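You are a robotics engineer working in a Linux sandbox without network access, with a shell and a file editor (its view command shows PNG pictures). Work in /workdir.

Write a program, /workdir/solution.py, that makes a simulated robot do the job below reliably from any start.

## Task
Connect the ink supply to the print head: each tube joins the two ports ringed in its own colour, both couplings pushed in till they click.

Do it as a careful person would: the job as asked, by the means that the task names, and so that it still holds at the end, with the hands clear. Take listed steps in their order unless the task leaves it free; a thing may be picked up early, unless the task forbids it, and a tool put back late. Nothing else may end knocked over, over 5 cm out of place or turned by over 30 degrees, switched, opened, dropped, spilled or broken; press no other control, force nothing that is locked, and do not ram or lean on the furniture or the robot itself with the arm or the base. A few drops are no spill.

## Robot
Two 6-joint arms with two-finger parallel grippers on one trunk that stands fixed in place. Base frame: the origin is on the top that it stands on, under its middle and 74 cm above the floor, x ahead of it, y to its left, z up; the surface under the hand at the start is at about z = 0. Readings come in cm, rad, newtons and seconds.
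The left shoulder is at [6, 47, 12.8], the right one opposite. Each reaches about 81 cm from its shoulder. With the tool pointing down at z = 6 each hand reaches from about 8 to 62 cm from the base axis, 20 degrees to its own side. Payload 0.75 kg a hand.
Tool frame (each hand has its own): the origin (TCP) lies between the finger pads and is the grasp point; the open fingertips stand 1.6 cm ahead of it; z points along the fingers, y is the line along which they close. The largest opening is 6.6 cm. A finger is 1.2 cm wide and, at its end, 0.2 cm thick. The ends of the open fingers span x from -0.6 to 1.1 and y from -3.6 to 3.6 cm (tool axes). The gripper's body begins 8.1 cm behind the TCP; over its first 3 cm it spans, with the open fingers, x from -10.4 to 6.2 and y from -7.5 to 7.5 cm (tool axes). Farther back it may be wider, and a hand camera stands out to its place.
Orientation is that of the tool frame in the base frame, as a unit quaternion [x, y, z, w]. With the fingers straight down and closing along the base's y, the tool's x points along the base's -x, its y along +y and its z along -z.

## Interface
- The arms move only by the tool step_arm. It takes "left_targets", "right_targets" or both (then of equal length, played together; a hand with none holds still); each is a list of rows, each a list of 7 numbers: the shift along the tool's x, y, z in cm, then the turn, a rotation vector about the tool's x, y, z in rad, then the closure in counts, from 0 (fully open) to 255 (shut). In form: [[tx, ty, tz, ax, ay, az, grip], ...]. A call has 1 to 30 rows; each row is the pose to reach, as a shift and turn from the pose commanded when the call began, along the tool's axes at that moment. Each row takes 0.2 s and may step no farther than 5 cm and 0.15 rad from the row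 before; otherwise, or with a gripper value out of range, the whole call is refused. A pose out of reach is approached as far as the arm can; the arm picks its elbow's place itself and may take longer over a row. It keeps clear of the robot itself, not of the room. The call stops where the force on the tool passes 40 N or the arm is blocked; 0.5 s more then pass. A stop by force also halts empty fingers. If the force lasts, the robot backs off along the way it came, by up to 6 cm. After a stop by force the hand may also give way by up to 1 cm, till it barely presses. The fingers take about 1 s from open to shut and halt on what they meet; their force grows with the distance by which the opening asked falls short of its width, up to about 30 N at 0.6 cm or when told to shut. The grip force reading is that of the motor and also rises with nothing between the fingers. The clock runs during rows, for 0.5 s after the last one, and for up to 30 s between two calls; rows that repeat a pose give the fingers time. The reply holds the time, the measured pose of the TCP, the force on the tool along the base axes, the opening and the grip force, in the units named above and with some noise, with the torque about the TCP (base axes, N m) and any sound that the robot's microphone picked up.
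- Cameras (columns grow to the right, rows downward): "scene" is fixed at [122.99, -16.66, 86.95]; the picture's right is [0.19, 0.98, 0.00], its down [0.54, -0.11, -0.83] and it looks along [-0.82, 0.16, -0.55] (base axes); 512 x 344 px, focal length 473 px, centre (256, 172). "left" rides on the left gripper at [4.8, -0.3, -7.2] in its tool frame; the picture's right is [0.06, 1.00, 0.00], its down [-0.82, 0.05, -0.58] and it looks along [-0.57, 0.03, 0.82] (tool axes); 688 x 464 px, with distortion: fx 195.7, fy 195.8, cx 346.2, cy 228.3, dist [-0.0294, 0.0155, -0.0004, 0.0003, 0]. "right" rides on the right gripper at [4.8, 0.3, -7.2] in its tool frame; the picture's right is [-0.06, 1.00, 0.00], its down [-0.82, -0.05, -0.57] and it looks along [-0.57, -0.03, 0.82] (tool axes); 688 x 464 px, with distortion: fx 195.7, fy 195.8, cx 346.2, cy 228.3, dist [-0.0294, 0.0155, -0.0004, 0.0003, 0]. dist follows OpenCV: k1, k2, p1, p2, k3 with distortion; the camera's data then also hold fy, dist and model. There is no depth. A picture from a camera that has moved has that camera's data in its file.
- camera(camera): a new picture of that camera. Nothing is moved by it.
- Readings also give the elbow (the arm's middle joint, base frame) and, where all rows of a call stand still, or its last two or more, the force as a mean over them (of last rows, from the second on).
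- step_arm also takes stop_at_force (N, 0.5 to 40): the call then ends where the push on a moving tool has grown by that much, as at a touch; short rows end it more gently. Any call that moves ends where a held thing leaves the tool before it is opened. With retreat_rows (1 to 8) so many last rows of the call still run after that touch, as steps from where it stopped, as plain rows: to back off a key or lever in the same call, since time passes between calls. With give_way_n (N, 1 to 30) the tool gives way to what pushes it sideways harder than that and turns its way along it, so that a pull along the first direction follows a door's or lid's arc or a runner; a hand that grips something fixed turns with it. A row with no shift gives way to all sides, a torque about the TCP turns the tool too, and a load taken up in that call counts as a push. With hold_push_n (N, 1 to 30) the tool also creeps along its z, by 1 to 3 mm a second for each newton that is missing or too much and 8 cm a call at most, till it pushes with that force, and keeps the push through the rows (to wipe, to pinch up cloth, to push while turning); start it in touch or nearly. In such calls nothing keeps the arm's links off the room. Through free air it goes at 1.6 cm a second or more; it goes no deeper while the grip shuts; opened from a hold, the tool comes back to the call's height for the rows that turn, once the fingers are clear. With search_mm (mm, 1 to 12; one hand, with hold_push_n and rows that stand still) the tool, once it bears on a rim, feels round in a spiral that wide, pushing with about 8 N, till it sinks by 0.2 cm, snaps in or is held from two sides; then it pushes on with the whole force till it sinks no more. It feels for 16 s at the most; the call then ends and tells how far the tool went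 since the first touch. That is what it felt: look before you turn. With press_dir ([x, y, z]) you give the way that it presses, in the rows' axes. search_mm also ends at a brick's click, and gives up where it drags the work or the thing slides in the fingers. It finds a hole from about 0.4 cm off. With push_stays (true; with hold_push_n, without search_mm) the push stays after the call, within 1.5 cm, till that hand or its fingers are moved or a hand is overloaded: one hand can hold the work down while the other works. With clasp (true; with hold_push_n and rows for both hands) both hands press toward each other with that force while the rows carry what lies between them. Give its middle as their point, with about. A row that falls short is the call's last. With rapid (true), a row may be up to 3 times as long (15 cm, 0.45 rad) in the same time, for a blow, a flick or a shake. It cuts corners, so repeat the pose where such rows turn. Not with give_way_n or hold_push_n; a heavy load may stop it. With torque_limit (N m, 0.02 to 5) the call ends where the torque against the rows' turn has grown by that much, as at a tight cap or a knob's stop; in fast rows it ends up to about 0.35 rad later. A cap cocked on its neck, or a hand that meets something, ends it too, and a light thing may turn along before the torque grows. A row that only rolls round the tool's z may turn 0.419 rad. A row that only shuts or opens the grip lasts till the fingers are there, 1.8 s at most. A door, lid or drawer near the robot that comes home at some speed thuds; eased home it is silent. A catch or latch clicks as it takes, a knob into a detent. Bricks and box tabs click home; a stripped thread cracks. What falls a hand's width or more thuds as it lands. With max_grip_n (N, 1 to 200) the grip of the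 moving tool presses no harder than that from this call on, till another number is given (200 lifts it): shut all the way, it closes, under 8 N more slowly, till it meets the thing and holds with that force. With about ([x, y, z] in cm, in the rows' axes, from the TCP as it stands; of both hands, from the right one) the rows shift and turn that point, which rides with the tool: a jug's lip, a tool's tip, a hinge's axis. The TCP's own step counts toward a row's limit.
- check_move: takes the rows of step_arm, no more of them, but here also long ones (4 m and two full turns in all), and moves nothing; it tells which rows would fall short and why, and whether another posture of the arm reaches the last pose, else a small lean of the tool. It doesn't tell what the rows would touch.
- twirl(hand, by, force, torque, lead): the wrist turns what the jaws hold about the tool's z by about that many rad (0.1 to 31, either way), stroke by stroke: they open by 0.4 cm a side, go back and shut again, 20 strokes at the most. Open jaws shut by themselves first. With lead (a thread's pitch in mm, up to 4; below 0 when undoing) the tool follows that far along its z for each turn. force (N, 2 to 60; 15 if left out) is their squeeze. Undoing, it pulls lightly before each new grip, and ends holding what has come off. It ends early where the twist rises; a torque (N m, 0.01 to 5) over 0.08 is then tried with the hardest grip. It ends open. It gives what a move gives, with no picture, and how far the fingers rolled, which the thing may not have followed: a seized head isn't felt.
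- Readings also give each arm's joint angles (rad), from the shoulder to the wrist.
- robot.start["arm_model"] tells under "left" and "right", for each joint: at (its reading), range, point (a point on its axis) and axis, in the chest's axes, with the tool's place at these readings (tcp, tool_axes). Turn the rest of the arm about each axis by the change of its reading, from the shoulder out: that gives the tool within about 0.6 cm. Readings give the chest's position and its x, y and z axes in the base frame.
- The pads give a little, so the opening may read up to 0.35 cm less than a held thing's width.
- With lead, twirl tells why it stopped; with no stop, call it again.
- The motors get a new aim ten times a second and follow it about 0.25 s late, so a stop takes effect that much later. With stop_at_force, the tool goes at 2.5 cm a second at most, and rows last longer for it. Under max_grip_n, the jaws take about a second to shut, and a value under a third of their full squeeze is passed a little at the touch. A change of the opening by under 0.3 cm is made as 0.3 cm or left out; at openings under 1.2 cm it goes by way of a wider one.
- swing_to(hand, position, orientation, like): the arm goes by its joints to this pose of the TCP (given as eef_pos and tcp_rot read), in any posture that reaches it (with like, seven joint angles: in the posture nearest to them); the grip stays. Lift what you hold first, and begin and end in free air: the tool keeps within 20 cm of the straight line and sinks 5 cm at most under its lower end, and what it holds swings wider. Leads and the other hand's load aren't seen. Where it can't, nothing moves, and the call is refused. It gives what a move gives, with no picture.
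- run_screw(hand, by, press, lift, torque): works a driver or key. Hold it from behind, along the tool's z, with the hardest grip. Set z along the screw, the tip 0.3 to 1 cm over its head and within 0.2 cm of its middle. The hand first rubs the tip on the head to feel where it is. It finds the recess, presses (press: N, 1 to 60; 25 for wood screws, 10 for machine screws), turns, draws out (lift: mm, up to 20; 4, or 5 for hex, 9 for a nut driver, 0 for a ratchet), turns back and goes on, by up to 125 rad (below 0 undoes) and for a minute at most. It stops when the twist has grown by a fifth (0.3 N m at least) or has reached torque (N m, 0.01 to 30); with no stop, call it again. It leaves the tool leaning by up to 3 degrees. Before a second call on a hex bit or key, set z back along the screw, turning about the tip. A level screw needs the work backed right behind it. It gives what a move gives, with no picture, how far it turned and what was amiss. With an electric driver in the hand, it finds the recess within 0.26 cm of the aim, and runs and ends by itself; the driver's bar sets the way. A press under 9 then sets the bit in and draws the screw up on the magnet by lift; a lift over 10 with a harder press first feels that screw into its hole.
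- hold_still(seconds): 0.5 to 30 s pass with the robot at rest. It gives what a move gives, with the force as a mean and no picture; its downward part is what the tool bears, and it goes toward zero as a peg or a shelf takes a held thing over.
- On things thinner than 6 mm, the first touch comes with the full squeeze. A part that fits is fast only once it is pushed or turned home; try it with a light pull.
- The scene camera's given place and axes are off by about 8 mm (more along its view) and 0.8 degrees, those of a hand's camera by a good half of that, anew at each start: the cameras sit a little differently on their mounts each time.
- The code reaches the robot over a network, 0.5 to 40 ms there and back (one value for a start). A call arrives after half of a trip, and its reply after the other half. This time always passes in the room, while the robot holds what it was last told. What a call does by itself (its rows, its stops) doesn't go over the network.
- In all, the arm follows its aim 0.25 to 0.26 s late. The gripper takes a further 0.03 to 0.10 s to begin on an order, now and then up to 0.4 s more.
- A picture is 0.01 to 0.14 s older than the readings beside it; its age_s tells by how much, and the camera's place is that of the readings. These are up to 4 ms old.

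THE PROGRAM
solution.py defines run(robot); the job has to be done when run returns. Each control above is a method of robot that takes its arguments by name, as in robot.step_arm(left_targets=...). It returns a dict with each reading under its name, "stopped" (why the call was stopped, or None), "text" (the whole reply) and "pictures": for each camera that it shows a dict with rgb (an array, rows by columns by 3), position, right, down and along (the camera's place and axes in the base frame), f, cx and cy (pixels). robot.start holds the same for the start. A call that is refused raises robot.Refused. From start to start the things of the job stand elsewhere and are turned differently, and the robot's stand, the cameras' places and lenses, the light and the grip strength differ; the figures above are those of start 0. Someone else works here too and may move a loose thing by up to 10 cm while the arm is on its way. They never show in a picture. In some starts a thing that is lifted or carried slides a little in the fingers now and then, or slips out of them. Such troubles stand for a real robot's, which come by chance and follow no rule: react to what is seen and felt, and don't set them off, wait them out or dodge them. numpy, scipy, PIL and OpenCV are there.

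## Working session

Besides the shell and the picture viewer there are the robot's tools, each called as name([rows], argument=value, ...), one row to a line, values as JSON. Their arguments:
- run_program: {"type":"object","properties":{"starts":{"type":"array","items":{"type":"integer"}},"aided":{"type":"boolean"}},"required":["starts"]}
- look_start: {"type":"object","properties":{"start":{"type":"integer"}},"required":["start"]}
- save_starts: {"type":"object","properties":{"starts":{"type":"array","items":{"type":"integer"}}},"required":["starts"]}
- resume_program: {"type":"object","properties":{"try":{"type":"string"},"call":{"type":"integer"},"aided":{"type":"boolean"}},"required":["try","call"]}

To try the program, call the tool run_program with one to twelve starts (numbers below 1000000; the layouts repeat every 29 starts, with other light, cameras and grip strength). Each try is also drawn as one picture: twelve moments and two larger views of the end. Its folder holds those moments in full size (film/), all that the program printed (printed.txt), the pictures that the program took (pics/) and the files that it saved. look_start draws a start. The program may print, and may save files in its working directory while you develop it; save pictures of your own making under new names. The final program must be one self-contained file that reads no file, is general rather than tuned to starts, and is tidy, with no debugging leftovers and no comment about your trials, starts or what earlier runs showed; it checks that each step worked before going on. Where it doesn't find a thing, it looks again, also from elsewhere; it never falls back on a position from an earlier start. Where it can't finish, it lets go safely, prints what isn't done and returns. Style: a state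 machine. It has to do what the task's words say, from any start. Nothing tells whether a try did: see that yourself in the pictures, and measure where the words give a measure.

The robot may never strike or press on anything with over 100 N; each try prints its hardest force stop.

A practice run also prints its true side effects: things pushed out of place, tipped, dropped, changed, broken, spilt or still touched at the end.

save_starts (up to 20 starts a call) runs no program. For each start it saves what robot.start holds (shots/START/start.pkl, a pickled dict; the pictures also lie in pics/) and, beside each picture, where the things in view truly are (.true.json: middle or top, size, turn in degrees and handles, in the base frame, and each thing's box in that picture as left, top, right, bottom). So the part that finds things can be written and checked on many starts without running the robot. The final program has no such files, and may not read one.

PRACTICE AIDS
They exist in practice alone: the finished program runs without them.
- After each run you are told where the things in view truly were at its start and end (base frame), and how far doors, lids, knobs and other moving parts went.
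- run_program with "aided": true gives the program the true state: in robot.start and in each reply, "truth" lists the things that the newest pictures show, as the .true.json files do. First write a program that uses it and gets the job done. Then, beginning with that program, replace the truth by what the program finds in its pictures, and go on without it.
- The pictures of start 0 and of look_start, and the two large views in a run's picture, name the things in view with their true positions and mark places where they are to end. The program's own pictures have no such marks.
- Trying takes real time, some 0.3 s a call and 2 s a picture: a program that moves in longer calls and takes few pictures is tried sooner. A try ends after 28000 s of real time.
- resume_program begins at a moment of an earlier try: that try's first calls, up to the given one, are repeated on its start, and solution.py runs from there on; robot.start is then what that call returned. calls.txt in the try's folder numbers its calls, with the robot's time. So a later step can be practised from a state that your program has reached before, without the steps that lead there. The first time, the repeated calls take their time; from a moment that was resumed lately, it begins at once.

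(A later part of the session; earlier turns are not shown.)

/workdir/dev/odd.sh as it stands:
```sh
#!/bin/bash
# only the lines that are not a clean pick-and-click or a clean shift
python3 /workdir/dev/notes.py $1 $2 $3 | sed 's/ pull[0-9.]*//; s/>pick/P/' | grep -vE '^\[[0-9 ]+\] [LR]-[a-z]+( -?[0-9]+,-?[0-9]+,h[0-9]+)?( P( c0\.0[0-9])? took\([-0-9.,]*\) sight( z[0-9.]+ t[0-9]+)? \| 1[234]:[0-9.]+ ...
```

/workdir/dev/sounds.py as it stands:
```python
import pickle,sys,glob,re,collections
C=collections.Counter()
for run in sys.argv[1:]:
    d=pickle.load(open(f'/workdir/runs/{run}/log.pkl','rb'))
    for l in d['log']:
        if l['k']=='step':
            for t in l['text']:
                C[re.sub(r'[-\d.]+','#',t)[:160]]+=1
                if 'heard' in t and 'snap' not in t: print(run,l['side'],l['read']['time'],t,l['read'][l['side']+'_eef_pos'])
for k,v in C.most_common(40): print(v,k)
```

```bash
cd /workdir && cat src/g_job.py
```

```text
# ---------------------------------------------------------------- the job

class Job:
    """The state machine.  Each state is a method that returns the next one.

    Setting up, for each arm:  begin, find_ports, calibrate, feel_table; then make_order.
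    For each end of a tube:    choose, find, pick, carry, enter, push, release.
    If it lies badly:          shift, tug or defer, and find it anew.
    If it jams or slips out:   back_out, lay_back or lost.
    At the end:                check_ports, reseat if need be, finish.
    """

    VISITS, LOOKS_PER_VISIT, RESEATS = 3, 7, 4
    VIEWPOINTS = ((33, 16, 17), (30, 12, 14), (30, 21, 14), (38, 16, 22), (35, 8, 16))
    AROUND = patch((-2.7, 2.4), (0.15, 2.0), 0.3)
    BEHIND = patch((-7.0, -3.0), (0.15, 0.5), 0.3)

    def __init__(self, robot):
        self.arms = {side: Arm(robot, side) for side in SIDES}
        self.room = Room(self.arms.values())
        self.viewpoints = {side: list(self.VIEWPOINTS) for side in SIDES}
        self.eyes, self.pitches = {}, Row.PITCHES
        # What has been seen.  An end is a pair (side, colour).
        self.plans, self.lying, self.edges = [], {}, {}
        self.port_error = {side: np.zeros(3) for side in SIDES}
        # What is to be done, and what has been tried.
        self.to_clear, self.order, self.clearing = [], [], False
        self.rescued, self.deferred, self.unchecked, self.felt = set(), set(), set(), set()
        self.visits, self.reseats = collections.Counter(), collections.Counter()
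        self.tugged = collections.defaultdict(list)
        # The end in hand.
        self.side, self.colour, self.looks = 'right', None, 0
        self.pose = self.grasp = self.port = self.held = self.held_axis = None
        self.aims, self.aside, self.pitch, self.face = [], np.zeros(2), 0.0, 0.0
        self.jams, self.gap, self.latched = 0, 0.0, False

    def run(self):
        state = self.begin
        while state:
            dbg('STATE', state.__name__, self.side, self.colour)  #dbg
            try:
                state = state()
            except self.arm.robot.Refused as refusal:
                print(f'A move was refused: {refusal}')
                state = self.give_up if state != self.give_up else None
        for side, colour in itertools.product(SIDES, COLOURS):
            if (side, colour) not in self.room.home:
                print(f'Not done: the {colour} tube is not connected on the {side}.')

    # ------------------------------------------------------------ the arm at work

    @property
    def arm(self):
        return self.arms[self.side]

    @property
    def eye(self):
        return self.eyes[self.side]

    @property
    def row(self):
        return self.room.rows[self.side]

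    @property
    def other_side(self):
        return 'left' if self.side == 'right' else 'right'

    @property
    def end(self):
        return self.side, self.colour

    def travel(self, place, tool, height=11.0):
        """Moves up, over and down to the pose by a way that is clear; tells whether it got there."""
        arm, place = self.arm, np.asarray(place, float)
        here, turn = arm.pose()
        opening = max(arm.reading('opening'), OPEN * (arm.grip == 0))
        face = max([row.middle[0] for row in self.room.rows.values()], default=0)
        best = None
        for out, top in ((0, height), (9, height), (14, height), (9, 7), (19, height + 5), (0, 0)):
            ways = [(np.maximum(p, [face + out, -np.inf, top]), r) for p, r in ((here, turn), (place, tool))]
            poses = [way for way, end in zip(ways, (here, place)) if np.linalg.norm(way[0] - end) > 0.8]
            postures = arm.route(poses + [(place, tool)])
            if postures is None:
                continue
            gaps = [self.room.clearance(arm, q, opening) for q in [arm.q] + postures]
            spare = min(gaps) - min(1.5, gaps[0], gaps[-1]) + 0.1
            if best is None or spare > best[0]:
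                best = spare, min(gaps), postures
            if spare >= 0:
                break
        if best is None or (best[0] < 0 and best[1] < 0.4):
            dbg('NO WAY', place, best and best[:2])  #dbg
            return False
        return not arm.follow(best[2])

    def park(self):
        self.arm.want_opening(OPEN)
        foot = self.arm.chain.points[0]
        return self.travel([foot[0] + 24, foot[1] - 3 * self.arm.sign, 22], hand_axes(np.pi, 0.35))

    def take_turn(self, side):
        if side != self.side:
            self.park()
            self.side, self.plans = side, []

    # ------------------------------------------------------------ looking

    def look_down(self):
        plan = Plan(self.eye.look(), self.eye.fingers, self.room)
        self.plans.insert(0, plan)
        return plan

    def survey(self, across=24.0):
        """Looks at the near and the far half of the table; notes and gives the couplings there."""
        self.arm.want_opening(OPEN)
        plans = []
        for out, lean in ((19.5, 0.44), (27, 0.0)):
            place = [self.row.middle[0] + out, across * self.arm.sign, 19]
            if self.travel(place, hand_axes(np.pi, lean)):
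                plans.append(self.look_down())
        seen = {(self.side, colour): self.loose_end(plans, colour) for colour in COLOURS}
        seen = {end: pose for end, pose in seen.items() if pose is not None and end not in self.room.home}
        self.lying.update(seen)
        return seen

    def other_port(self, colour):
        """The port that holds the other end of this tube, if that is home."""
        home = (self.other_side, colour) in self.room.home
        return self.room.rows[self.other_side].port(colour) if home else None

    def loose_end(self, plans, colour):
        """The pose of the coupling of this colour that this arm is to take, if it is in view."""
        port, found = self.other_port(colour), []
        for plan in plans:
            for likeness, pose in plan.couplings(colour):
                if port is None:
                    mine = self.arm.sign * pose[1] > -2
                else:
                    pixel = plan.view.pixels(port + BODY_HALF * self.row.out)
                    mine = apart(plan.view.on_plane(pixel, UP * BODY_RADIUS, UP), pose) > 4
                if mine:
                    found.append((likeness + 0.01 * self.arm.sign * pose[1], pose))
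        return max(found, key=lambda item: item[0], default=(0, None))[1]

    def clutter(self, zone, poses):
        """The share of the zone about each pose that other tubes cover; unseen places count some."""
        points = laid(zone, poses)
        amount = np.full(points.shape[:-1], 0.2)
        for plan in reversed(self.plans):
            others, seen = plan.clutter(self.colour, points)
            amount[seen] = others[seen]
        return amount.mean(-1)

    def hover(self, sighted):
        """Hovers over the grasp and sets it by the poses sighted from there; False if that fails."""
        for _ in range(3):
            if not self.travel(*self.grasp.above(Grasp.HOVER)):
                return False
            poses = sighted(self.look_down())
            if not len(poses):
                return False
            change = poses[0] - self.grasp.pose
            dbg('close', poses[0], change, self.plans[0].crowding(self.colour, poses[0]))  #dbg
            self.grasp = self.grasp.moved(poses[0])
            if self.grasp.clearance(self.arm, self.room) < 0.4:
                return False
            if np.linalg.norm(change[:2]) < 2 and abs(wrapped(change[2])) < 0.35:
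                return True
        return False

    def near_couplings(self, plan):
        poses = [pose for _, pose in plan.couplings(self.colour) if apart(pose, self.grasp.pose) < 11]
        if poses:
            self.pose = self.lying[self.end] = poses[0]
        return poses

    def near_stretches(self, plan):
        poses = plan.stretches(self.colour)
        poses[:, 2] = self.grasp.pose[2] + wrapped(2 * (poses[:, 2] - self.grasp.pose[2])) / 2
        return poses[np.argsort(apart(poses, self.grasp.pose))]

    # ------------------------------------------------------------ planning

    def workable(self, pose, margin):
        """Whether the coupling can be taken there in the way that suits the ports."""
        return Grasp(pose).clearance(self.arm, self.room) > margin

    def outward(self, poses):
        """How far out on this arm's side of the two boxes the poses lie."""
        return self.arm.sign * (poses[..., 1] - np.mean([row.middle[1] for row in self.room.rows.values()]))

    def in_the_way(self, pose):
        """Whether tubes that are connected before this one may come to lie on the coupling."""
        return self.colour != self.order[0] and self.outward(pose) < 19 and pose[0] - self.row.middle[0] < 24

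    def on_brink(self, end):
        return self.lying[end][0] > self.edges[end[0]] - 2

    def upright_grasp(self, pose, kind, lead=0.0):
        """The most upright grasp that can take the thing at this pose, or None."""
        slants = list(itertools.product((0, 15, -15, 30), (0, 8, 16, 24)))
        if kind == 'tube':
            # Fingertips that slant both ways meet a tube with their corners only, and lose it.
            slants = [(lean, roll) for lean, roll in slants if abs(lean) + roll < 32] + [(0, 28), (0, 32)]
        styles = [(lean, way * roll, flipped) for (lean, roll), way, flipped
                  in itertools.product(slants, (1, -1), (False, True)) if roll or way > 0]
        for lean, roll, flipped in sorted(styles, key=lambda s: 0.7 * abs(s[0]) + abs(s[1]) + 3 * s[2]):
            grasp = Grasp(pose, kind, np.radians(lean), np.radians(roll), flipped, lead)
            if grasp.clearance(self.arm, self.room) > 0.65:
                return grasp
        return None

    def overhung(self, zone, pose):
        """Whether the last picture shows a connected tube that hangs over the zone about the pose."""
        return (self.room.under_tubes(pose - [2, 1.5 * self.arm.sign, 0], self.side)
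                and any(self.plans[0].cover(colour, zone, pose) > 0.03
                        for _, colour in self.room.home if colour != self.colour))

    def loose_riders(self):
        """The tubes, not yet connected on this side, that the last picture shows lying on this one."""
        return [colour for colour in self.plans[0].riders(self.colour, self.pose)
                if (self.side, colour) not in self.room.home]

    def free_spot(self, grasp, least_move):
        """The grasp moved so that the coupling lies well in a clear place, or None."""
        pose, now = grasp.pose, grasp.coupling[:2]
        anchor = pose[:2] - 16 * level(pose[2])[:2]
        out, across = np.meshgrid(np.arange(8, 27.5, 0.4), np.arange(6, 40, 1.0))
        spots = np.column_stack([self.row.middle[0] + out.ravel(), self.arm.sign * across.ravel()])
        ends = np.column_stack([spots, np.arctan2(*(spots - anchor).T[::-1])])
        poses = np.column_stack([laid(np.array([[-grasp.lead, 0]]), ends)[:, 0], ends[:, 2]])
        spans, moves = apart(poses, anchor), apart(poses, pose)
        margins = self.edges[self.side] - spots[:, 0]
        costs = (30 * self.clutter(self.AROUND, ends) + 5 * self.clutter(self.BEHIND, ends)
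                 + 0.04 * moves + 0.1 * np.abs(self.outward(ends) - 26) + 0.15 * (7 - margins).clip(0)
                 + 0.2 * (14 - spans).clip(0) + 1.5 * (np.abs(wrapped(poses[:, 2] - pose[2])) - 0.7).clip(0))
        fit = (moves >= least_move) & (moves < 24) & (margins > 4) & ~self.room.under_tubes(ends, self.side)
        port, far_end = self.other_port(self.colour), self.lying.get((self.other_side, self.colour))
        if port is not None:
            far_end = port + 5 * self.row.out
            fit &= apart(spots, far_end) < max(TUBE_LENGTH - 6, apart(now, far_end))
        elif far_end is not None:
            reach = max(TUBE_LENGTH + 4, apart(now, far_end)) + max(-self.outward(far_end) - 24, 0)
            costs += 0.25 * (apart(spots, far_end) - reach).clip(0)
        for i in np.flatnonzero(fit)[np.argsort(costs[fit])][:400]:
            if self.workable(ends[i], 2.0) and grasp.moved(poses[i]).clearance(self.arm, self.room) > 1:
                dbg('spot', ends[i], costs[i])  #dbg
                return grasp.moved(poses[i])
        return None

    def farther_spot(self, grasp):
        """The grasp on a tube moved away from its coupling, so as to haul that along; or None."""
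        poses = grasp.pose + np.array(list(itertools.product(range(-12, 13), range(-12, 13), [0])))
        moves, gains = apart(poses, grasp.pose), apart(poses, self.pose) - apart(grasp.pose, self.pose)
        costs = np.abs(gains - 10) + 0.3 * moves + 10 * self.clutter(self.AROUND * 0.6, poses)
        fit = ((moves > 5) & (poses[:, 0] > self.row.middle[0] + 12.5)
               & (poses[:, 0] < self.edges[self.side] - 4))
        port = self.other_port(self.colour)
        if port is not None:
            far_end = port + 5 * self.row.out
            fit &= apart(poses, far_end) < apart(grasp.pose, far_end) + 1
        spots = (Grasp(pose, 'tube', 0.0, 0.0, grasp.flipped) for pose in poses[fit][np.argsort(costs[fit])])
        return next((spot for spot in spots if spot.clearance(self.arm, self.room) > 1), None)

    # ------------------------------------------------------------ taking and putting

    def touch_down(self, grasp):
        """Lowers the fingertips till they touch; gives how far above the table they stopped."""
        arm = self.arm
        arm.go(grasp.above(2.0), grasp.above(arm.floor + 0.55))
        postures = [arm.posture(*grasp.above(arm.floor + height)) for height in np.arange(0.4, -0.85, -0.15)]
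        if all(q is not None for q in postures):
            lead = arm.lead(postures[0], postures[-1], arm.aim - arm.q)
            arm.send([q + lead for q in postures], stop_at_force=6)
        height = (arm.pose()[0] - grasp.place)[2]
        dbg('touch', arm.pose()[0] - grasp.place, arm.reply['stopped'] and arm.reply['stopped'][:70], arm.reading('contact_force'))  #dbg
        return height

    def shut(self, aim):
        self.arm.want_opening(0)
        self.arm.send([aim] * 3)
        self.arm.set_opening(0)

    def take(self, grasp):
        """Comes down and shuts the fingers; gives the width that they hold and their height."""
        arm = self.arm
        arm.want_opening(grasp.opening)
        if grasp.kind == 'shallow':
            arm.go(grasp.above(2.0), grasp.above(arm.floor + 0.4))
            arm.go(grasp.above(arm.floor))
        else:
            height = self.touch_down(grasp)
        if grasp.kind == 'tube':
            # The lower of two slanted fingers has to stay on the table while they shut.
            arm.go(grasp.above(height - 0.15 - grasp.opening / 2 * abs(grasp.tool[2, 1])), free=False)
        self.shut(arm.ease_off() if grasp.kind == 'deep' else arm.aim)
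        dbg('took', (arm.pose()[0] - grasp.place)[2] - arm.floor, arm.reading('opening'), arm.reading('grip_force'), arm.pose()[0] - grasp.place)  #dbg
< truncated lines 300-466 >
...ose is None else pose[0] - self.room.rows[end[0]].middle[0]

        self.order = sorted(COLOURS, key=lambda colour: sum(out((side, colour)) for side in SIDES))
        middle = np.mean([row.middle[1] for row in self.room.rows.values()])
        self.to_clear = sorted((end for end in itertools.product(SIDES, COLOURS) if end not in self.lying
                                or out(end) < 9 or abs(self.lying[end][1] - middle) < 19),
                               key=lambda end: (end[0] != self.side, -out(end)))
        dbg('order', self.to_clear, self.order, self.lying)  #dbg
        return self.choose

    def choose(self):
        """Chooses the next end; one that may fall off the table is moved before all else."""
        for end in sorted(set(self.lying) - self.room.home - self.rescued):
            if self.on_brink(end):
                self.rescued.add(end)
                self.to_clear.insert(0, end)
        self.clearing = bool(self.to_clear)
        if self.clearing:
            side, self.colour = self.to_clear.pop(0)
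        else:
            ends = [(side, colour) for colour in self.order
                    for side in sorted(SIDES, key=lambda side: side != self.side)
                    if (side, colour) not in self.room.home and self.visits[side, colour] < self.VISITS]
            if not ends:
                return self.check_ports
            side, self.colour = min(ends, key=lambda end: self.visits[end])
            self.visits[side, self.colour] += 1
        self.take_turn(side)
        self.looks = 0
        return self.find

    def find(self):
        """Looks for the coupling and decides how to get at it."""
        self.looks += 1
        if self.looks > self.LOOKS_PER_VISIT:
            return self.choose
        self.plans, self.felt = [], set()
        for across in (24, 11, 36):
            self.pose = self.survey(across).get(self.end)
            if self.pose is not None:
                break
        else:
            return self.tug
        dbg('found', self.pose)  #dbg
        if not self.workable(self.pose, 1.0):
            return self.shift
        if self.clearing:
            ill_placed = self.in_the_way(self.pose) or self.on_brink(self.end)
            return self.shift if ill_placed and self.looks < 3 else self.choose
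        return self.pick

    def shift(self):
        """Takes the coupling by its upper half, clear of other tubes, and moves it to a free spot."""
        self.grasp = self.upright_grasp(self.pose, 'shallow')
        if self.grasp is None or self.looks % 3 == 0:
            return self.tug
        if not self.hover(self.near_couplings):
            return self.find if self.looks % 2 else self.tug
        dbg('style', np.degrees(self.grasp.style[1:3]), self.grasp.style[3])  #dbg
        beside_coupling = self.plans[0].crowding(self.colour, self.pose) > 0.38
        if beside_coupling and self.looks % 3 == 1:
            return self.tug
        if self.looks < 5 and self.overhung(self.AROUND, self.pose):
            return self.tug
        spot = self.free_spot(self.grasp, 1.5 * self.looks)
        if spot is None:
            return self.tug
        self.move_aside(spot, 0.9, 2.0)
        return self.find

    def tug(self):
        """Draws a coupling that is hidden or out of reach into the open by its tube."""
        goal, tried = self.lying.get(self.end, self.row.port(self.colour))[:2], self.tugged[self.end]
        if len(tried) > 1 and len(self.plans) < 4:
            self.survey(11)
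        poses = np.vstack([np.zeros((0, 3))] + [plan.stretches(self.colour) for plan in self.plans])
        poses = poses[apart(poses, goal) > 3.8]
        behind = apart(poses, goal)
        if not len(poses):
            return self.find
        toward = goal - poses[:, :2] + [0, 3 * self.arm.sign]
        poses[:, 2] += np.pi * (np.cos(poses[:, 2] - np.arctan2(toward[:, 1], toward[:, 0])) < 0)
        costs = (np.interp(behind, [3.5, 12, 40], [0, 8.5, 13]) + 80 * self.clutter(self.AROUND * 0.6, poses)
                 + 2 * (self.row.middle[0] + 4 - poses[:, 0]).clip(0)
                 + 0.3 * (-self.arm.sign * poses[:, 1]).clip(0) + 3 * self.room.under_tubes(poses, self.side))
        for spot in tried:
            costs += np.interp(apart(poses, spot), [1.3, 2, 6], [6, 3, 0])
        for _ in range(40):
            i = costs.argmin()
            self.grasp = self.upright_grasp(poses[i], 'tube', 0.9 * min(behind[i], 10))
            if self.grasp:
                break
            costs[apart(poses, poses[i]) < 0.9] = np.inf
        else:
            return self.find
        dbg('tug', self.grasp.pose, np.degrees(self.grasp.style[1:3]), self.grasp.style[3])  #dbg
        tried.append(poses[i, :2])
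        if not self.hover(self.near_stretches) or self.overhung(self.AROUND * 0.7, self.grasp.pose):
            return self.find
        far_off = behind[i] > 12 and self.pose is not None
        spot = self.farther_spot(self.grasp) if far_off else self.free_spot(self.grasp, 5.0)
        dbg('haul', far_off and spot and spot.pose)  #dbg
        if spot is not None:
            self.move_aside(spot, 0.05, 0.45)
        return self.find

    def pick(self):
        """Takes the coupling deep between the fingers and notes how it sits there."""
        self.grasp = Grasp(self.pose)
        if not self.hover(self.near_couplings):
            return self.find if self.looks % 2 else self.tug
        if self.end not in self.deferred and self.loose_riders():
            return self.defer
        choosy = self.looks < 5
        if choosy and self.overhung(self.AROUND, self.pose):
            return self.tug
        if choosy and self.plans[0].crowding(self.colour, self.pose) > 0.04:
            return self.shift
        width, height = self.take(self.grasp)
        if not 1.0 < width < 1.6 or (choosy and (width > 1.36 or height > 0.18)):
            self.let_go()
            return self.shift if width > 1.0 or self.looks % 2 == 0 else self.find
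        place, tool = self.arm.pose()
        ahead = level(np.arctan2(tool[1, 0], tool[0, 0]))
        middle = place + ahead * ((np.r_[self.pose[:2], 0] - place) @ ahead)
        # The camera and the fingertips differ on where the table is; take the middle way.
        middle[2] = BODY_RADIUS + 0.05 + 0.5 * min(place[2] - self.grasp.place[2], self.arm.floor)
        middle += ahead * (front_edge(self.eye.look(), middle, ahead) or 0)
        self.held = tool.T @ (middle - place) * [1, 0, 1]
        self.held_axis = tool.T @ ahead * [1, 0, 1]
        dbg('held', self.held, self.held_axis, truth_of(self.colour, middle))  #dbg
        self.lift()
        return self.carry

    def defer(self):
        """Lets the tube that lies on this one go first, so that it is not dragged along."""
        rider = self.loose_riders()[0]
        self.order.sort(key=lambda colour: colour != rider)
        self.deferred.add(self.end)
        self.visits[self.end] -= 1
        return self.choose

    def carry(self):
        """Brings the coupling before its port and aims anew from there."""
        self.port = self.row.port(self.colour) + self.port_error[self.side]
        self.pitch, self.jams, self.latched, self.arm.clicked = 0.0, 0, False, False
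        arrived = self.holding() and self.travel(*self.aimed(-3.2, (0, 1.2)), height=8)
        if not self.holding():
            return self.lost
        if not arrived:
            return self.lay_back
        self.arm.go(self.aimed(-1.6))
        self.sight_port()
        self.aims = [(0, 0), (0, 0.45), (0, -0.45), (0, 0.9)]
        return self.enter

    def enter(self):
        """Feels for the hole with the stem's tip, at the next place that is to be tried."""
        if not self.aims:
            return self.lay_back
        self.aside = np.array(self.aims.pop(0))
        arm = self.arm
        if self.off_port()[0] > -1.0:
            arm.go(self.aimed(-1.3, self.aside))
        for depth in (-0.7, -0.45, -0.25):
            arm.go(self.aimed(depth, self.aside))
            dbg('near', *self.off_port(), arm.trail.T.ravel() * 1e3)  #dbg
            if depth > -0.5 and np.abs(self.off_port()[1] - self.aside).max() < 0.06:
                break
        arm.go(self.aimed(0.0, self.aside), free=False)
        for radius in (0, 0.15, 0.3):
            if radius:
                self.feel_round(radius)
            self.shove(6)
            if not self.holding():
                return self.lost
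            self.face = np.clip(self.off_port()[0], -0.2, self.face)
            if arm.clicked or self.depth() > 0.15:
                return self.push
        # The depth is too unsure to tell the face from the hole's mouth; a firmer push does.
        return self.push if self.depth() > 0.05 else self.enter

    def push(self):
        """Pushes along the port's axis, rocking about the tip if need be, till it clicks."""
        still = [(0, 0)] * 2
        for force, least_depth, rocks in (
                (8, -0.2, still), (10, 0.0, still), (12, 0.05, still), (14, 0.18, still),
                (13, 0.28, [(2, 0), (4, 0), (6, 0), (6, 0)]),
                (13, 0.28, [(3, 0), (0, 0), (-2, 0), (-4, 0), (-6, 0), (-6, 0)]),
                (14, 0.28, [(-3, 0), (0, 0), (0, 1.5), (0, 3), (0, 0), (0, -1.5), (0, -3), (0, 0)]),
                (17, 0.45, still)):
            if (self.arm.clicked or self.arm.reply['stopped'] or not self.holding()
                    or not least_depth < self.depth() < 1.3):
                break
            self.shove(force, rocks)
            if self.latched and force > 12:
                return self.release
        if self.arm.clicked:
            return self.release
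        if self.depth() < 0.18 and self.aims:
            return self.enter
        # The hand can only get deeper than the port allows if the coupling gives way in the fingers.
        self.jams += 2 * (self.depth() > 1.05)
        self.eye.look()  #dbg
        return self.back_out

    def back_out(self):
        """After a jam, draws the stem out and sets it at another slant."""
        self.relax()
        self.arm.go(self.aimed(-1.6, self.aside), free=False)
        if not self.holding():
            return self.lost
        self.jams, self.latched = self.jams + 1, False
        if self.jams > 2:
            return self.lay_back
        self.sight_port()
        self.pitch = -self.pitch or np.copysign(0.12, self.aside[1])
        self.aims = [self.aside] + [aim for aim in ((0, 0), (0, 0.3), (0, -0.3)) if aim != tuple(self.aside)]
        return self.enter

    def release(self):
        """Lets go of a coupling that is home."""
        arm = self.arm
        self.relax()
        if self.end not in self.felt:
            depth, aside = self.off_port()
            error = np.clip([LATCHED_DEPTH - depth, *aside], -0.15, 0.15)
            self.port_error[self.side] += 0.4 * self.row.axes @ error
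        self.room.home.add(self.end)
        self.visits[self.other_side, self.colour] = 0
        self.unchecked = set(SIDES)
        arm.set_opening(2.3)
        place, tool = arm.pose()
        arm.go((place + 1.5 * UP + 0.5 * self.row.out, tool), (place + 6 * UP + 3 * self.row.out, tool))
        dbg('HOME', self.end, truth_now(self))  #dbg
        return self.choose

    def lay_back(self):
        """Lays the coupling down again, to take it anew."""
        if self.off_port()[0] > -3:
            self.arm.go(self.aimed(-3.2, (0, 1.2)))
        spot = self.free_spot(self.grasp, 3.0) or self.grasp
        self.travel(*spot.above(5), height=8)
        self.put_down(spot)
        return self.find

    def lost(self):
        """The coupling has left the fingers."""
        self.lying[self.end] = np.r_[self.arm.pose()[0][:2], 0]
        self.relax()
        self.let_go(UP + 0.4 * self.row.out)
        return self.find

    def check_ports(self):
        """Looks along a row to see that every coupling still sits all the way in its port."""
        if not self.unchecked:
            return self.finish
        self.take_turn(self.side if self.side in self.unchecked else min(self.unchecked))
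        self.arm.want_opening(OPEN)
        # A coupling that lies below its port can pass for one in it, but not from two places.
        gaps = {colour: [] for side, colour in self.room.home if side == self.side}
        for along in (4, -4, 9, -9):
            place = self.row.middle + self.row.axes @ [8.5, along * self.arm.sign, 8]
            if not gaps or not self.travel(place, hand_axes(np.pi)):
                continue
            sighting = sight_row(self.eye.look(), self.row, 0.15)
            for colour in list(gaps) if sighting else ():
                gap = stand_off(sighting[0], self.eye.fingers, self.row, colour)
                gaps[colour] += [] if gap is None else [gap]
                if len(gaps[colour]) > 1 and np.median(gaps[colour]) < 0.12:
                    del gaps[colour]
        dbg('check', {c: np.round(g, 2) for c, g in gaps.items()})  #dbg
        for colour, seen in gaps.items():
            self.colour, self.gap = colour, np.median(seen) if len(seen) > 1 else 0.2
            if len(seen) > 1 or self.end not in self.felt:
                if self.reseats[self.end] < self.RESEATS:
                    return self.reseat
                self.room.home.remove(self.end)
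                self.visits[self.end] = self.VISITS
        self.unchecked.remove(self.side)
        return self.check_ports

    def reseat(self):
        """Feels for a coupling that was not seen to be home, to push it in again."""
        arm, depth = self.arm, LATCHED_DEPTH - self.gap
        self.reseats[self.end] += 1
        self.grasp = Grasp([self.row.middle[0] + 15, 26 * arm.sign, arm.sign * np.pi / 2])
        self.held = self.grasp.tool.T @ (np.r_[self.grasp.pose[:2], BODY_RADIUS] - self.grasp.place)
        self.held_axis = self.grasp.tool.T @ level(self.grasp.pose[2])
        self.port = self.row.port(self.colour) + self.port_error[self.side]
        self.aside, self.pitch, self.face, self.jams, self.looks = np.zeros(2), 0.0, 0.0, 0, 0
        self.aims, self.latched, arm.clicked = [], self.gap < LATCH_PLAY, False
        arm.want_opening(2.3)
        if not self.travel(*self.aimed(depth, (0, 4))):
            return self.check_ports
        arm.go(self.aimed(depth, (0, 1)), self.aimed(depth))
        self.room.home.remove(self.end)
        self.visits[self.end] = min(self.visits[self.end], self.VISITS - 1)
        self.felt.add(self.end)
        self.shut(arm.ease_off())
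        return self.push if self.holding() else self.lost

    def give_up(self):
        """Lays down whatever is held and draws back."""
        if self.holding():
            self.lay_back()
        self.let_go()
        return self.finish()

    def finish(self):
        """Takes the hand clear of the work."""
        self.park()


def run(robot):
    Job(robot).run()
```

```bash
cd /workdir && sed -n 296,470p src/g_job.py
```

```text
            # The lower of two slanted fingers has to stay on the table while they shut.
            arm.go(grasp.above(height - 0.15 - grasp.opening / 2 * abs(grasp.tool[2, 1])), free=False)
        self.shut(arm.ease_off() if grasp.kind == 'deep' else arm.aim)
        dbg('took', (arm.pose()[0] - grasp.place)[2] - arm.floor, arm.reading('opening'), arm.reading('grip_force'), arm.pose()[0] - grasp.place)  #dbg
        return arm.reading('opening'), (arm.pose()[0] - grasp.place)[2] - arm.floor

    def lift(self):
        """Lifts what is held, drawing a stem out from under any tube that lies across it."""
        place, tool = self.arm.pose()
        up, back = self.grasp.up, -level(self.grasp.pose[2]) * (self.grasp.kind != 'tube')
        for way in (3.0, 1.5, 0.0):
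            if self.grasp.moved(self.grasp.pose + way * back).clearance(self.arm, self.room) > 0.6:
                break
        self.arm.go((place + 0.8 * up, tool), (place + 1.8 * up + 0.8 * way * back, tool),
                    (place + 5 * up + way * back, tool))

    def move_aside(self, spot, least_width, most_width):
        """Takes what lies under the hand and, if it has the right width, lays it on the spot."""
        if least_width < self.take(self.grasp)[0] < most_width:
            self.lift()
            self.put_down(spot)
        else:
            self.let_go(self.grasp.up)

    def holding(self):
        return 0.95 < self.arm.reading('opening') < 1.6

    def let_go(self, up=UP):
        self.arm.set_opening(2.4)
        place, tool = self.arm.pose()
        self.arm.go((place + 5 * up, tool))

    def put_down(self, spot):
        if self.travel(*spot.above(2.5), height=6.5) and self.arm.reading('opening') > 0.05:
            self.arm.go(spot.above(self.arm.floor + 0.2))
        dbg('put', self.arm.reading('opening'))  #dbg
        self.let_go(spot.up)
        self.lying[self.end] = spot.coupling

    # ------------------------------------------------------------ at the port

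    def aimed(self, depth, aside=(0, 0), pitch=0.0, yaw=0.0):
        """The tool's pose with the stem's tip so deep in the port, and so far aside of it."""
        lean = np.arctan2(self.held_axis[2], self.held_axis[0])
        tool = hand_axes(self.row.place[2] + np.pi + yaw, lean + self.pitch + pitch)
        tip = self.port + self.row.axes @ [-depth, *aside]
        return tip - tool @ (self.held + STEM_END * self.held_axis), tool

    def off_port(self):
        """The tip's depth in the port and its distance aside of it (along the row, up)."""
        place, tool = self.arm.pose()
        out, *aside = (place + tool @ (self.held + STEM_END * self.held_axis) - self.port) @ self.row.axes
        return -out, np.array(aside)

    def depth(self):
        """The tip's depth in the port, counted from the face where that has been felt."""
        return self.off_port()[0] - self.face

    def sight_port(self):
        """Takes the port's place and the coupling's seat in the fingers from a new picture."""
        view, self.face = self.eye.look(), 0.0
        sighting = sight_row(view, self.row, 0.15)
        if sighting:
            seen, port = sighting[0], self.row.port(self.colour)
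            error = view.place + view.axes @ seen.axes.T @ (port - seen.place) - port
            self.port = port + error * [0.5, 1.0, 0.5] + self.port_error[self.side]
        place, tool = self.arm.pose()
        slide = front_edge(view, place + tool @ self.held, tool @ self.held_axis)
        if slide is not None:
            self.held = self.held + slide * self.held_axis
        dbg('sight', sighting and error, slide, *self.off_port(), self.arm.reading('opening'), truth_of(self.colour, self.port))  #dbg

    def shove(self, force, rocks=((0, 0),) * 2):
        """Presses along the port's axis, rocking about the tip by these degrees (pitch, yaw)."""
        arm = self.arm
        depth, aside = self.off_port()
        postures = [arm.posture(*self.aimed(depth, aside, *np.radians(rock))) for rock in rocks]
        aims = [arm.pressing(q, self.port, -force * self.row.out) for q in postures if q is not None]
        if aims:
            arm.send([(arm.aim + aims[0]) / 2] + aims)
        dbg('shove', force, *self.off_port(), np.degrees(rotation_vector(arm.pose()[1] @ self.aimed(0)[1].T)), arm.reading('contact_force'), 'SNAP' * ('snap' in arm.reply['text']), (arm.reply['stopped'] or '')[:60], truth_now(self))  #dbg

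    def feel_round(self, radius):
        """Slides the lightly pressed tip round a small circle, for it to drop into the hole."""
        arm, depth = self.arm, self.off_port()[0]
        angles = self.arm.sign * np.pi / 2 + np.arange(9) * np.pi / 4
        asides = [self.aside, *(self.aside + radius * np.column_stack([np.sin(angles), np.cos(angles)]))]
        aims = []
        for before, aside in zip(asides, asides[1:]):
            q = arm.posture(*self.aimed(depth, aside))
            if q is not None:
                aims.append(arm.pressing(q, self.port, -4.5 * self.row.out,
                                         self.row.axes @ [0, *(aside - before)]))
        arm.send(aims)
        dbg('round', radius, *self.off_port(), truth_now(self))  #dbg

    def relax(self):
        self.arm.send([(self.arm.aim + self.arm.ease_off()) / 2, self.arm.ease_off()])

    # ------------------------------------------------------------ states

    def begin(self):
        """The right arm makes room for the left one."""
        self.take_turn('left')
        return self.find_ports

    def find_ports(self):
        """The arm looks for its row of ports, each time from another place."""
        arm, places = self.arm, self.viewpoints[self.side]
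        if not places:
            print(f'The ports on the {self.side} were not found.')
            return self.finish
        self.room.rows.pop(self.side, None)
        arm.offset = np.zeros(6)
        eye = self.eyes[self.side] = Eye(arm)
        self.travel(np.array(places.pop(0)) * [1, arm.sign, 1], hand_axes(np.pi))
        view = eye.look()
        eye.row = find_row(view, arm.sign, self.pitches)
        if not (eye.row and eye.note(view, 1.0)):
            return self.find_ports
        eye.fit()
        self.room.rows[self.side] = eye.row
        return self.calibrate

    def calibrate(self):
        """The arm learns its own errors from views of the rings, which all have to agree."""
        arm, eye, row, views = self.arm, self.eye, self.row, []
        for out, along, z, turn in ((17, -7, 14, 0), (13, 3, 11, -0.7), (10, 8, 9, -0.2), (13, 4, 7, -1.0),
                                    (8, -8, 8, 0), (13, -6, 7, 0.9), (6.5, 6, 7, 0), (18, 6, 19, 0)):
            place = row.middle + row.axes @ [out, along * arm.sign, z - PORT_HEIGHT]
            if eye.misfit < 2 and self.travel(place, hand_axes(np.pi + turn * arm.sign), height=0):
                views.append(eye.look())
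                if eye.note(views[-1], 1.0):
                    eye.fit()
                    dbg('calib', len(eye.sightings), eye.misfit)  #dbg
        if len(eye.sightings) < 5 or eye.misfit >= 2:
            self.pitches = [pitch for pitch in Row.PITCHES if pitch != row.pitch]
            return self.find_ports
        eye.find_fingers(views)
        eye.fit()
        dbg('calib', len(eye.sightings), np.degrees(arm.offset), eye.mount[:3], row.place, eye.misfit)  #dbg
        return self.feel_table

    def feel_table(self):
        """Notes where the couplings lie, where the table ends and at what reading it is met."""
        arm, heights = self.arm, []
        self.survey()
        self.edges[self.side] = max([plan.table_end() for plan in self.plans], default=np.inf)
        dbg('table', self.edges)  #dbg
        for out in (12, 22):
            wish = np.array([self.row.middle[0] + out, 20 * arm.sign, arm.sign * np.pi / 2])
            poses = wish + np.array(list(itertools.product(np.arange(-3, 3.1, 0.5), range(-12, 21), [0])))
            costs = (self.clutter(patch((-1.2, 1.2), (0.3, 1.5), 0.3), poses)
                     + 0.001 * apart(poses, wish))
            grasp = Grasp(poses[costs.argmin()], 'tube', 0.0)
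            arm.want_opening(grasp.opening)
            if self.travel(*grasp.above(3), height=5):
                heights.append(self.touch_down(grasp))
                arm.go(grasp.above(5))
        arm.floor = min(np.mean(heights), min(heights) + 0.1) if heights else 0.0
        if self.other_side in self.room.rows:
            return self.make_order
        self.take_turn(self.other_side)
        self.pitches = Row.PITCHES
        return self.find_ports

    def make_order(self):
        """The tube nearest to the boxes goes first; before that, ill-placed ends are moved."""
        def out(end):
            pose = self.lying.get(end)
            return 15 if pose is None else pose[0] - self.room.rows[end[0]].middle[0]

        self.order = sorted(COLOURS, key=lambda colour: sum(out((side, colour)) for side in SIDES))
        middle = np.mean([row.middle[1] for row in self.room.rows.values()])
        self.to_clear = sorted((end for end in itertools.product(SIDES, COLOURS) if end not in self.lying
```

```bash
cd /workdir && python3 dev/notes.py 030_start3033 | cut -c1-900; echo; dev/odd.sh 030_start3018 | cut -c1-500
```

```text
===== 030_start3033
[62 81] R-pink 24,-36,h272 >shift to 31,-32,h-60/0.8 took(0.06,1.26)
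[77 103] R-pink 31,-32,h297
[81 110] R-white 21,-18,h274 >shift [0 -24]  to 31,-27,h-65/0.5 took(-0.12,1.26)
[96 130] R-white 31,-27,h293
[101 139] L-black 37,21,h88
[109 146] L-blue 23,26,h92 >shift to 26,25,h80/0.1 took(-0.09,1.26)
[124 167] L-blue 26,26,h81
[128 173] L-pink 22,19,h91 >shift [0 8]  to 30,25,h71/0.4 took(-0.16,1.26)
[143 193] L-pink 30,25,h77
[147 200] L-white 17,25,h103 >shift >tug at 18,20,h108 to 30,30,h71/1.7 took(-0.28,0.30)
[163 221] L-white 30,30,h70
[167 227] L-white 30,30,h70 >pick took(-0.16,1.26) sight | 12:0.98* OK
[193 262] R-white 31,-29,h284 >pick c0.21 >shift c0.25 to 26,-28,h-93/0.3 took(-0.06,1.26)
[210 285] R-white 27,-29,h263 >pick took(0.35,1.26) >shift c0.03 to 32,-26,h-77/0.9 took(-0.00,1.26)
[233 316] R-white 31,-26,h277 >pick took(-0.13,1.26) sight | 14:0.90* OK
[259 352] R-pink 29,-28,h276 >pick took(-0.23,1.26) sight | 12:1.01* OK
[285 387] L-pink 30,26,h93 >pick took(0.52,1.22) >shift to 24,23,h119/0.5 took(0.09,1.26)
[308 416] L-pink 24,24,h116 >pick took(-0.07,1.26) sight | 6:0.27 8:0.44 10:0.49 12:0.51 14:0.53 13:0.60 13:0.93* OK
[337 454] L-blue 26,25,h81 >pick took(-0.15,1.26) sight | 12:0.97* OK
[364 489] R-blue 40,-23,h327 >pick took(0.15,1.26) sight | 6:0.19 8:0.20 10:0.21 12:0.22 14:0.22 >back_out sight | 6:0.24 8:0.25 10:0.24 12:0.24 14:0.25 >back_out sight | 6:0.09 o0.08 6:0.09 o0.28 6:0.32 8:0.32 10:0.33 12:0.33 14:0.42 13:0.69 13:1.39 >back_out >lay_back to 31,-26,h-72/0.8
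[428 571] R-blue 31,-28,h243 >pick took(-0.19,1.26) sight | 6:0.32 8:0.43 10:0.43 12:0.47 14:0.81 13:1.28 13:1.25 14:1.28 17:1.29 >back_out >lay_back to 27,-27,h-131/0.1
[464 619] R-blue 28,-27,h209 >pick took(-0.22,1.26) sight | 13:1.11* OK
[491 652] R-black 35,-32,h264 >pick took(-0.08,1.26) sight | 12:0.96* OK
[517 685] L-black 37,15,h91 >pick c0.06 >shift
[529 700] L-black 37,15,h91 >pick c0.05 >shift >tug at 25,7,h63 c0.38 c0.23
[547 722] L-black 37,15,h92 >pick c0.06 >shift >tug at 25,5,h54 c0.26 c0.24 haul 38,-1,h90 took(0.50,0.33)
[571 758] L-black 39,5,h102 >shift >tug
[581 772] L-black 39,5,h101 >shift
[591 785] L-black 39,5,h280 >pick >tug
[605 803] L-black 39,5,h101 >shift
[615 816] L-black
[615 816] L-green 34,27,h95 >pick took(-0.03,1.26) sight | 12:0.98* OK
[641 851] R-green 40,-24,h277 >pick c0.03 took(-0.12,1.26) sight | 6:-0.08 o0.06 6:0.07 o0.08 6:0.15 8:0.16 10:0.16 12:0.18 14:0.25 13:0.39 13:0.36 14:0.38 17:0.34! >back_out sight | 6:-0.05 o-0.06 6:-0.06 o-0.04 6:-0.04 | 6:-0.01 o-0.07 6:-0.07 o0.13 6:0.15 8:0.15 10:0.17 12:0.17 14:0.18 >back_out sight | 6:-0.07 o-0.06 6:-0.06 o-0.05 6:-0.08 | 6:-0.05 o-0.05 6:-0.02 o-0.04 6:-0.02 8:-0.00 10:-0.02 12:-0.01 | 6:-0.03 o-0.01 6:-0.00 o-0.03 6:-0.02 8:0.00 10:-0.00 12:0.01 >back_out >lay_back to 33,-23,h-108/0.6
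[747 990] R-green 33,-22,h252 >pick c0.04 >shift c0.03 to 39,-19,h-88/1.3 took(-0.01,1.26)
[764 1013] R-green 39,-20,h270 >pick took(-0.05,1.26) sight | 6:0.08 o0.09 6:0.09 o0.09 6:0.09 8:0.10 10:0.27 12:0.29 14:0.35 13:0.48 13:0.49 14:0.71 17:0.76! >back_out sight | 6:-0.24 o-0.26 6:-0.26 o-0.22 6:-0.22 | 6:-0.26 o-0.02 14:0.67* OK
[823 1093] R-yellow 44,-23,h273 >pick took(-0.15,1.26) sight | 13:1.00* OK
[852 1131] L-yellow 38,28,h90 >pick took(-0.06,1.26) sight | 12:0.90* OK
[878 1164] L-black 37,13,h91 >pick c0.15 >shift c0.14 to 39,12,h77/1.4 took(0.12,1.26)
[895 1186] L-black 39,12,h76 >pick took(0.10,1.26) sight | 6:-0.11 o0.15 6:0.18 8:0.26 10:0.30 12:0.33 14:0.34 13:0.51 13:0.50 14:1.10 17:1.05! >back_out >lay_back to 41,10,h58/1.9
[934 1244] L-black 41,12,h72 >pick took(-0.04,1.26) sight | 6:0.19 8:0.21 10:0.22 12:0.24 14:0.27 >back_out sight | 6:0.20 8:0.38 10:0.41 12:0.42 14:0.43 13:0.76 13:0.89* OK >check_ports {{}} >check_ports {{}} >check_ports >finish

===== 030_start3018
[147 199] L-pink 17,17,h112 >shift >tug at 20,11,h117 to 30,21,h84/0.8 took(0.14,0.00)
[160 214] L-pink 17,16,h113 >shift >tug at 21,9,h117 to 30,21,h91/0.8 took(-0.12,0.29)
[180 242] L-blue 28,25,h76 P >defer
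[257 348] R-blue 34,-25,h278 P took(-0.19,1.26) sight | 6:-0.02 o0.21 12:0.94* OK
[286 386] L-blue 28,21,h97 P c0.04 took(0.33,1.26) >shift c0.25 to 24,18,h115/0.9 took(0.06,1.26)
[334 448] L-white 25,27,h103 P took(0.05,1.22) sight | 6:0.04 o0.11 6:0.13 o0.14 12:0.83* OK
[364 489] R-white 25,-23,h246 P >tug at 30,-14,h225
[372 499] R-white 25,-23,h246 P >tug at 35,-4,h261 c0.25 haul 30,4,h261 took(0.04,0.29)
[390 523] R-white 24,-19,h211 P c0.13 >tug at 30,-12,h234 c0.03
[402 538] R-white 24,-19,h210 P c0.11 >tug at 36,-2,h270 c0.28 haul 31,4,h261 took(0.41,0.25)
[424 568] R-white 26,-16,h225 P c0.30 took(0.26,1.26) sight | 6:-0.13 o-0.11 6:-0.10 o-0.08 6:-0.08 8:-0.06 10:-0.00 12:0.24 14:0.69 >back_out >lost
[486 641] R-green 42,-24,h273 P took(-0.09,1.26) sight | 6:0.11 o0.17 12:0.87* OK
[514 679] L-green 33,32,h100 P took(0.02,1.26) sight | 6:0.15 o0.23 12:0.83* OK
[542 714] L-black 39,32,h84 P took(-0.21,1.26) sight | 6:-0.16 o0.10 12:0.81* OK
[588 775] R-black 34,-27,h270 P took(0.20,1.26) >shift to 31,-27,h-104/0.1 took(-0.11,1.26)
[611 805] R-black 30,-28,h252 P >tug at 32,-24,h252 to 25,-28,h-121/0.3 took(-0.02,0.25)
[629 830] R-black 24,-28,h240 P >tug at 27,-25,h243 to 31,-28,h-98/0.3 took(-0.05,0.25)
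[647 854] R-black 31,-29,h258 P took(-0.19,1.26) sight | 6:0.13 o0.15 6:0.14 o0.15 14:0.83* OK
[704 930] L-yellow 34,26,h95 P took(-0.09,1.22) sight | 12:0.93* OK >check_ports {{}} >check_ports {{'pink': array([], dtype=float64)}} >reseat >lost
[749 982] R-pink 18,-16,h174 >shift >tug at 22,-19,h108 to 33,-17,h71/1.3 took(-0.24,0.25)
[765 1004] R-pink 27,-16,h142 P >tug at 35,-15,h252 to 33,-27,h-103/0.2 took(-0.01,0.11)
[783 1031] R-pink 30,-23,h155 P >tug at 34,-22,h288 to 30,-27,h-89/0.2 took(-0.01,0.00)
[802 1058] R-pink 30,-23,h159 P >tug at 33,-26,h99 to 40,-25,h76/0.4 took(-0.04,0.22)
[824 1089] R-pink 39,-29,h236 P took(0.29,1.26) sight | 6:0.17 8:0.27 10:0.26 12:0.31 14:0.71 13:0.77 13:0.67 14:0.72 17:0.73 >back_out sight | 6:0.48 8:0.62 10:0.61 12:0.61 14:0.61 13:0.67 13:0.58 14:0.62 17:0.62 >back_out sight | 6:0.44 8:0.44 10:0.44 12:0.44 14:0.44 13:0.51 13:0.40 14:0.47 17:0.47 >back_out >lay_back to 37,-27,h-127/0.1
[893 1174] R-pink 39,-26,h210 P took(-0.14,1.26) sight | 6:0.11 o0.27 14:0.99* OK >check_ports {{'blue': array([], dtype=float64)}} >reseat >lost
[936 1223] R-blue 22,-27,h222 >shift c0.06 [15 0]  >tug at 25,-24,h234 c0.23
[944 1232] R-blue 22,-27,h222 >shift c0.04 [15 0]  >tug at 29,-10,h270 c0.19
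[952 1243] R-blue 22,-27,h223 >shift >tug at 27,9,h297
[962 1257] R-blue 22,-27,h223 >shift c0.09 [15 0]  >tug at 25,-24,h234 c0.21
[989 1296] R-blue 29,-27,h238 P took(0.05,1.26) sight | 6:0.08 o0.26 13:1.00* OK >check_ports {{}} >check_ports {{'blue': array([0.13, 0.13, 0.13, 0.1])}} >reseat 8:0.94 10:0.99 12:1.02 14:1.03 OK >check_ports {{}} >check_ports {{}} >check_ports >finish
```

```bash
cd /workdir && python3 dev/sounds.py 030_start3018 030_start3033 2>&1 | cut -c1-220 | head -50; grep -n "shove" runs/030_start3033/printed.txt | grep -E "stop|force|block" | cut -c1-400
```

```text
030_start3018 right 607.6 heard: pop [19.93, -10.01, 5.05]
030_start3018 right 1000.2 heard: pop [31.94, -20.94, 3.9]
217 stops so far: #
52 stops so far: #, the hardest at # N
33 stopped in row # (right hand): the force on the tool changed by as much as was asked; the commanded pose now lies on the row's line, as far along as the tool go
26 heard: snap
23 stopped in row # (left hand): the force on the tool changed by as much as was asked; the commanded pose now lies on the row's line, as far along as the tool got
2 heard: pop
1 stopped in row # (right hand): the arm was blocked (hand on something outside); the commanded pose is now the measured one
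1 stopped in row # (right hand): the arm was blocked; the commanded pose is now the measured one
1 stopped in row # (left hand): the force on the tool passed its limit at # N (the readings are from after the stop); the commanded pose is now the measured one
```

View /workdir/runs/030_start3018/film.png

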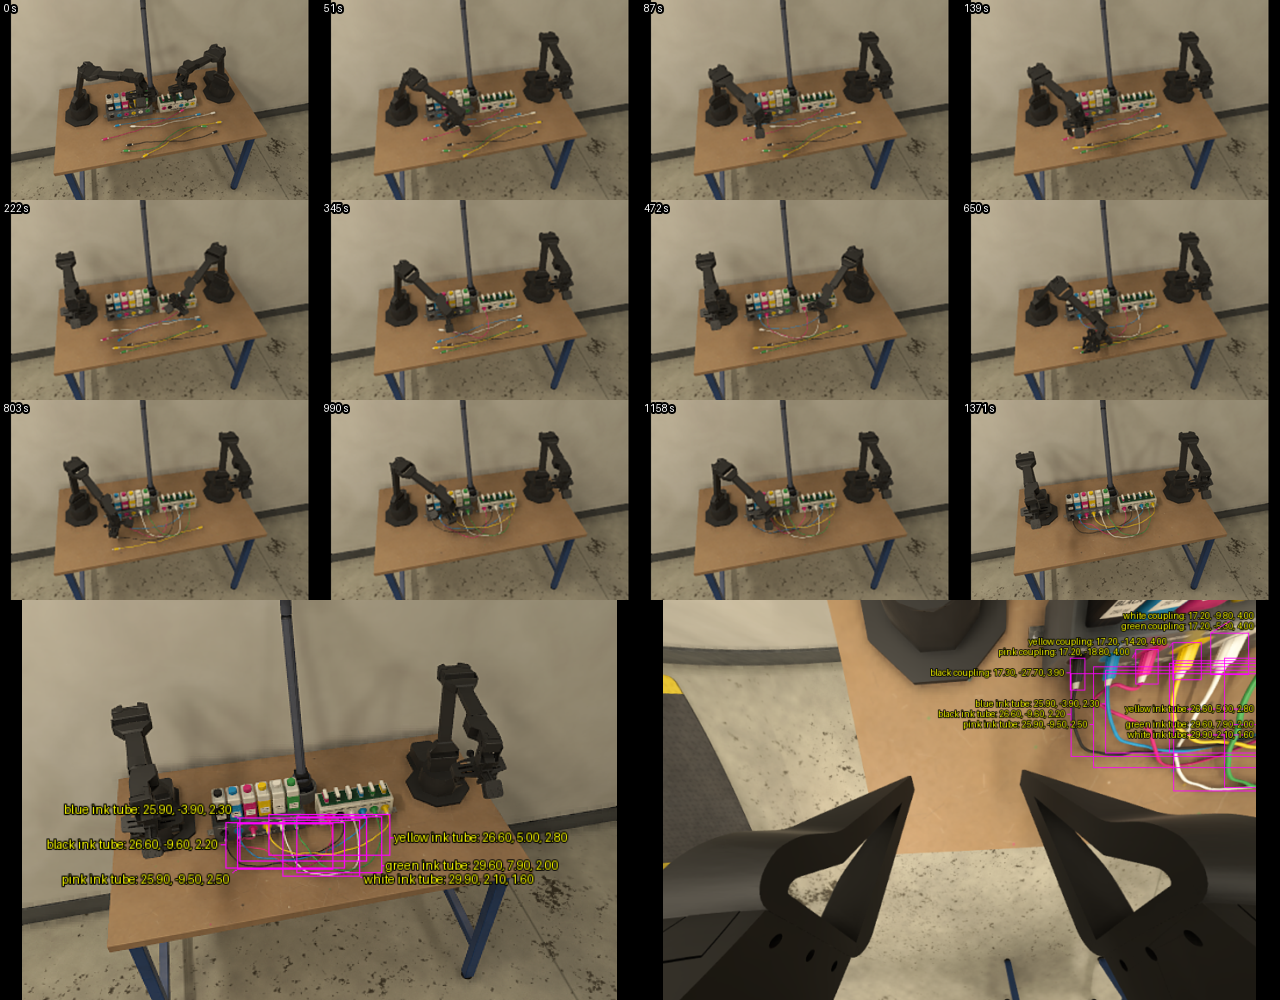

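```bash
cd /workdir && ls runs | sed 's/_.*//' | uniq -c | tail -16; for r in runs/02[0-6]_* runs/030_* runs/01[5-9]_*; do grep -h "shove" $r/printed.txt | awk -v r=$r '{print r, $0}' ; done > /tmp/shoves.txt; head -3 /tmp/shoves.txt | cut -c1-300; grep -c . /tmp/shoves.txt; echo; grep "shove 17" /tmp/shoves.txt | cut -c1-260
```

```text
      3 015
      4 016
      4 017
      6 018
      8 019
      2 020
      3 021
      4 022
     12 023
      4 024
      1 025
     12 026
      2 027
      4 028
      4 029
     12 030
0
```

```bash
cd /workdir && ls runs/030_start3033 | head; cat dev/hook.py | head -60
```

```text
calls.txt
film
film.png
log.pkl
notes.txt
pics
printed.txt
solution.py


# ---- dev hook
import pickle as _pk, time as _t
np.set_printoptions(precision=2, suppress=True, linewidth=220)
class _Stop(BaseException): pass
LIMIT=1500
LOG=[]; NOTE=[]
def trace(arm):
    r=arm.reply
    LOG.append(dict(k='step',side=arm.side,q=arm.q.copy(),aim=arm.aim.copy(),read={k:v for k,v in r.items() if k not in('pictures','truth','text')},text=[l for l in r['text'].split('\n') if not l.startswith(('left','right','time','chest'))]))
def dbg(*a):
    NOTE.append('[%d %.0f] '%(_P.n,_P.t)+' '.join(('%.2f'%x if isinstance(x,(float,np.floating)) else str(x)) for x in a))
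def truth_of(col,near,T=None):
    T=T or _P.truth
    if not T: return ''
    k=[np.array(k) for t in T if t['name']==col+' ink tube' for k in t['corners']]
    if not k: return ''
    k=min(k,key=lambda k:np.linalg.norm(k-near))
    c=[t for t in T if t['name']==col+' coupling' and np.linalg.norm(np.array(t['centre'])-k)<3]
    return 'T %s %s %s'%(c[0]['centre'] if c else '',c[0]['tilt'] if c else '',k)
def truth_now(job): return truth_of(job.colour,job.port)
class _P:
    n=0;t=0;truth=None
    def __init__(s,r): s.r=r; s.start=r.start; s.Refused=r.Refused; s.last=r.start
    def __getattr__(s,name):
        def f(**kw):
            _P.n+=1
            if _P.t>LIMIT: raise _Stop()
            o=getattr(s.r,name)(**kw)
            if name=='camera':
                p=o['pictures'][kw['camera']]
                _P.truth=o.get('truth')
                LOG.append(dict(k='pic',n=_P.n,side=kw['camera'],pic={k:v for k,v in p.items() if k!='rgb'},truth=o.get('truth'),read={k:v for k,v in s.last.items() if k not in('pictures','truth','text')}))
            elif 'time' in o: s.last=o;_P.t=o['time'];_P.truth=o.get('truth') or _P.truth
            return o
        return f
_run=run
def run(robot):
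    t0=_t.time();c0=_t.process_time()
    try: _run(_P(robot))
    except _Stop: pass
    finally:
        _pk.dump(dict(log=LOG,start={k:v for k,v in robot.start.items() if k!='pictures'}),open('log.pkl','wb'))
        open('notes.txt','w').write('\n'.join(NOTE)+'\n')
        print('calls',_P.n,'sim',_P.t,'real %.0f cpu %.0f'%(_t.time()-t0,_t.process_time()-c0))
```

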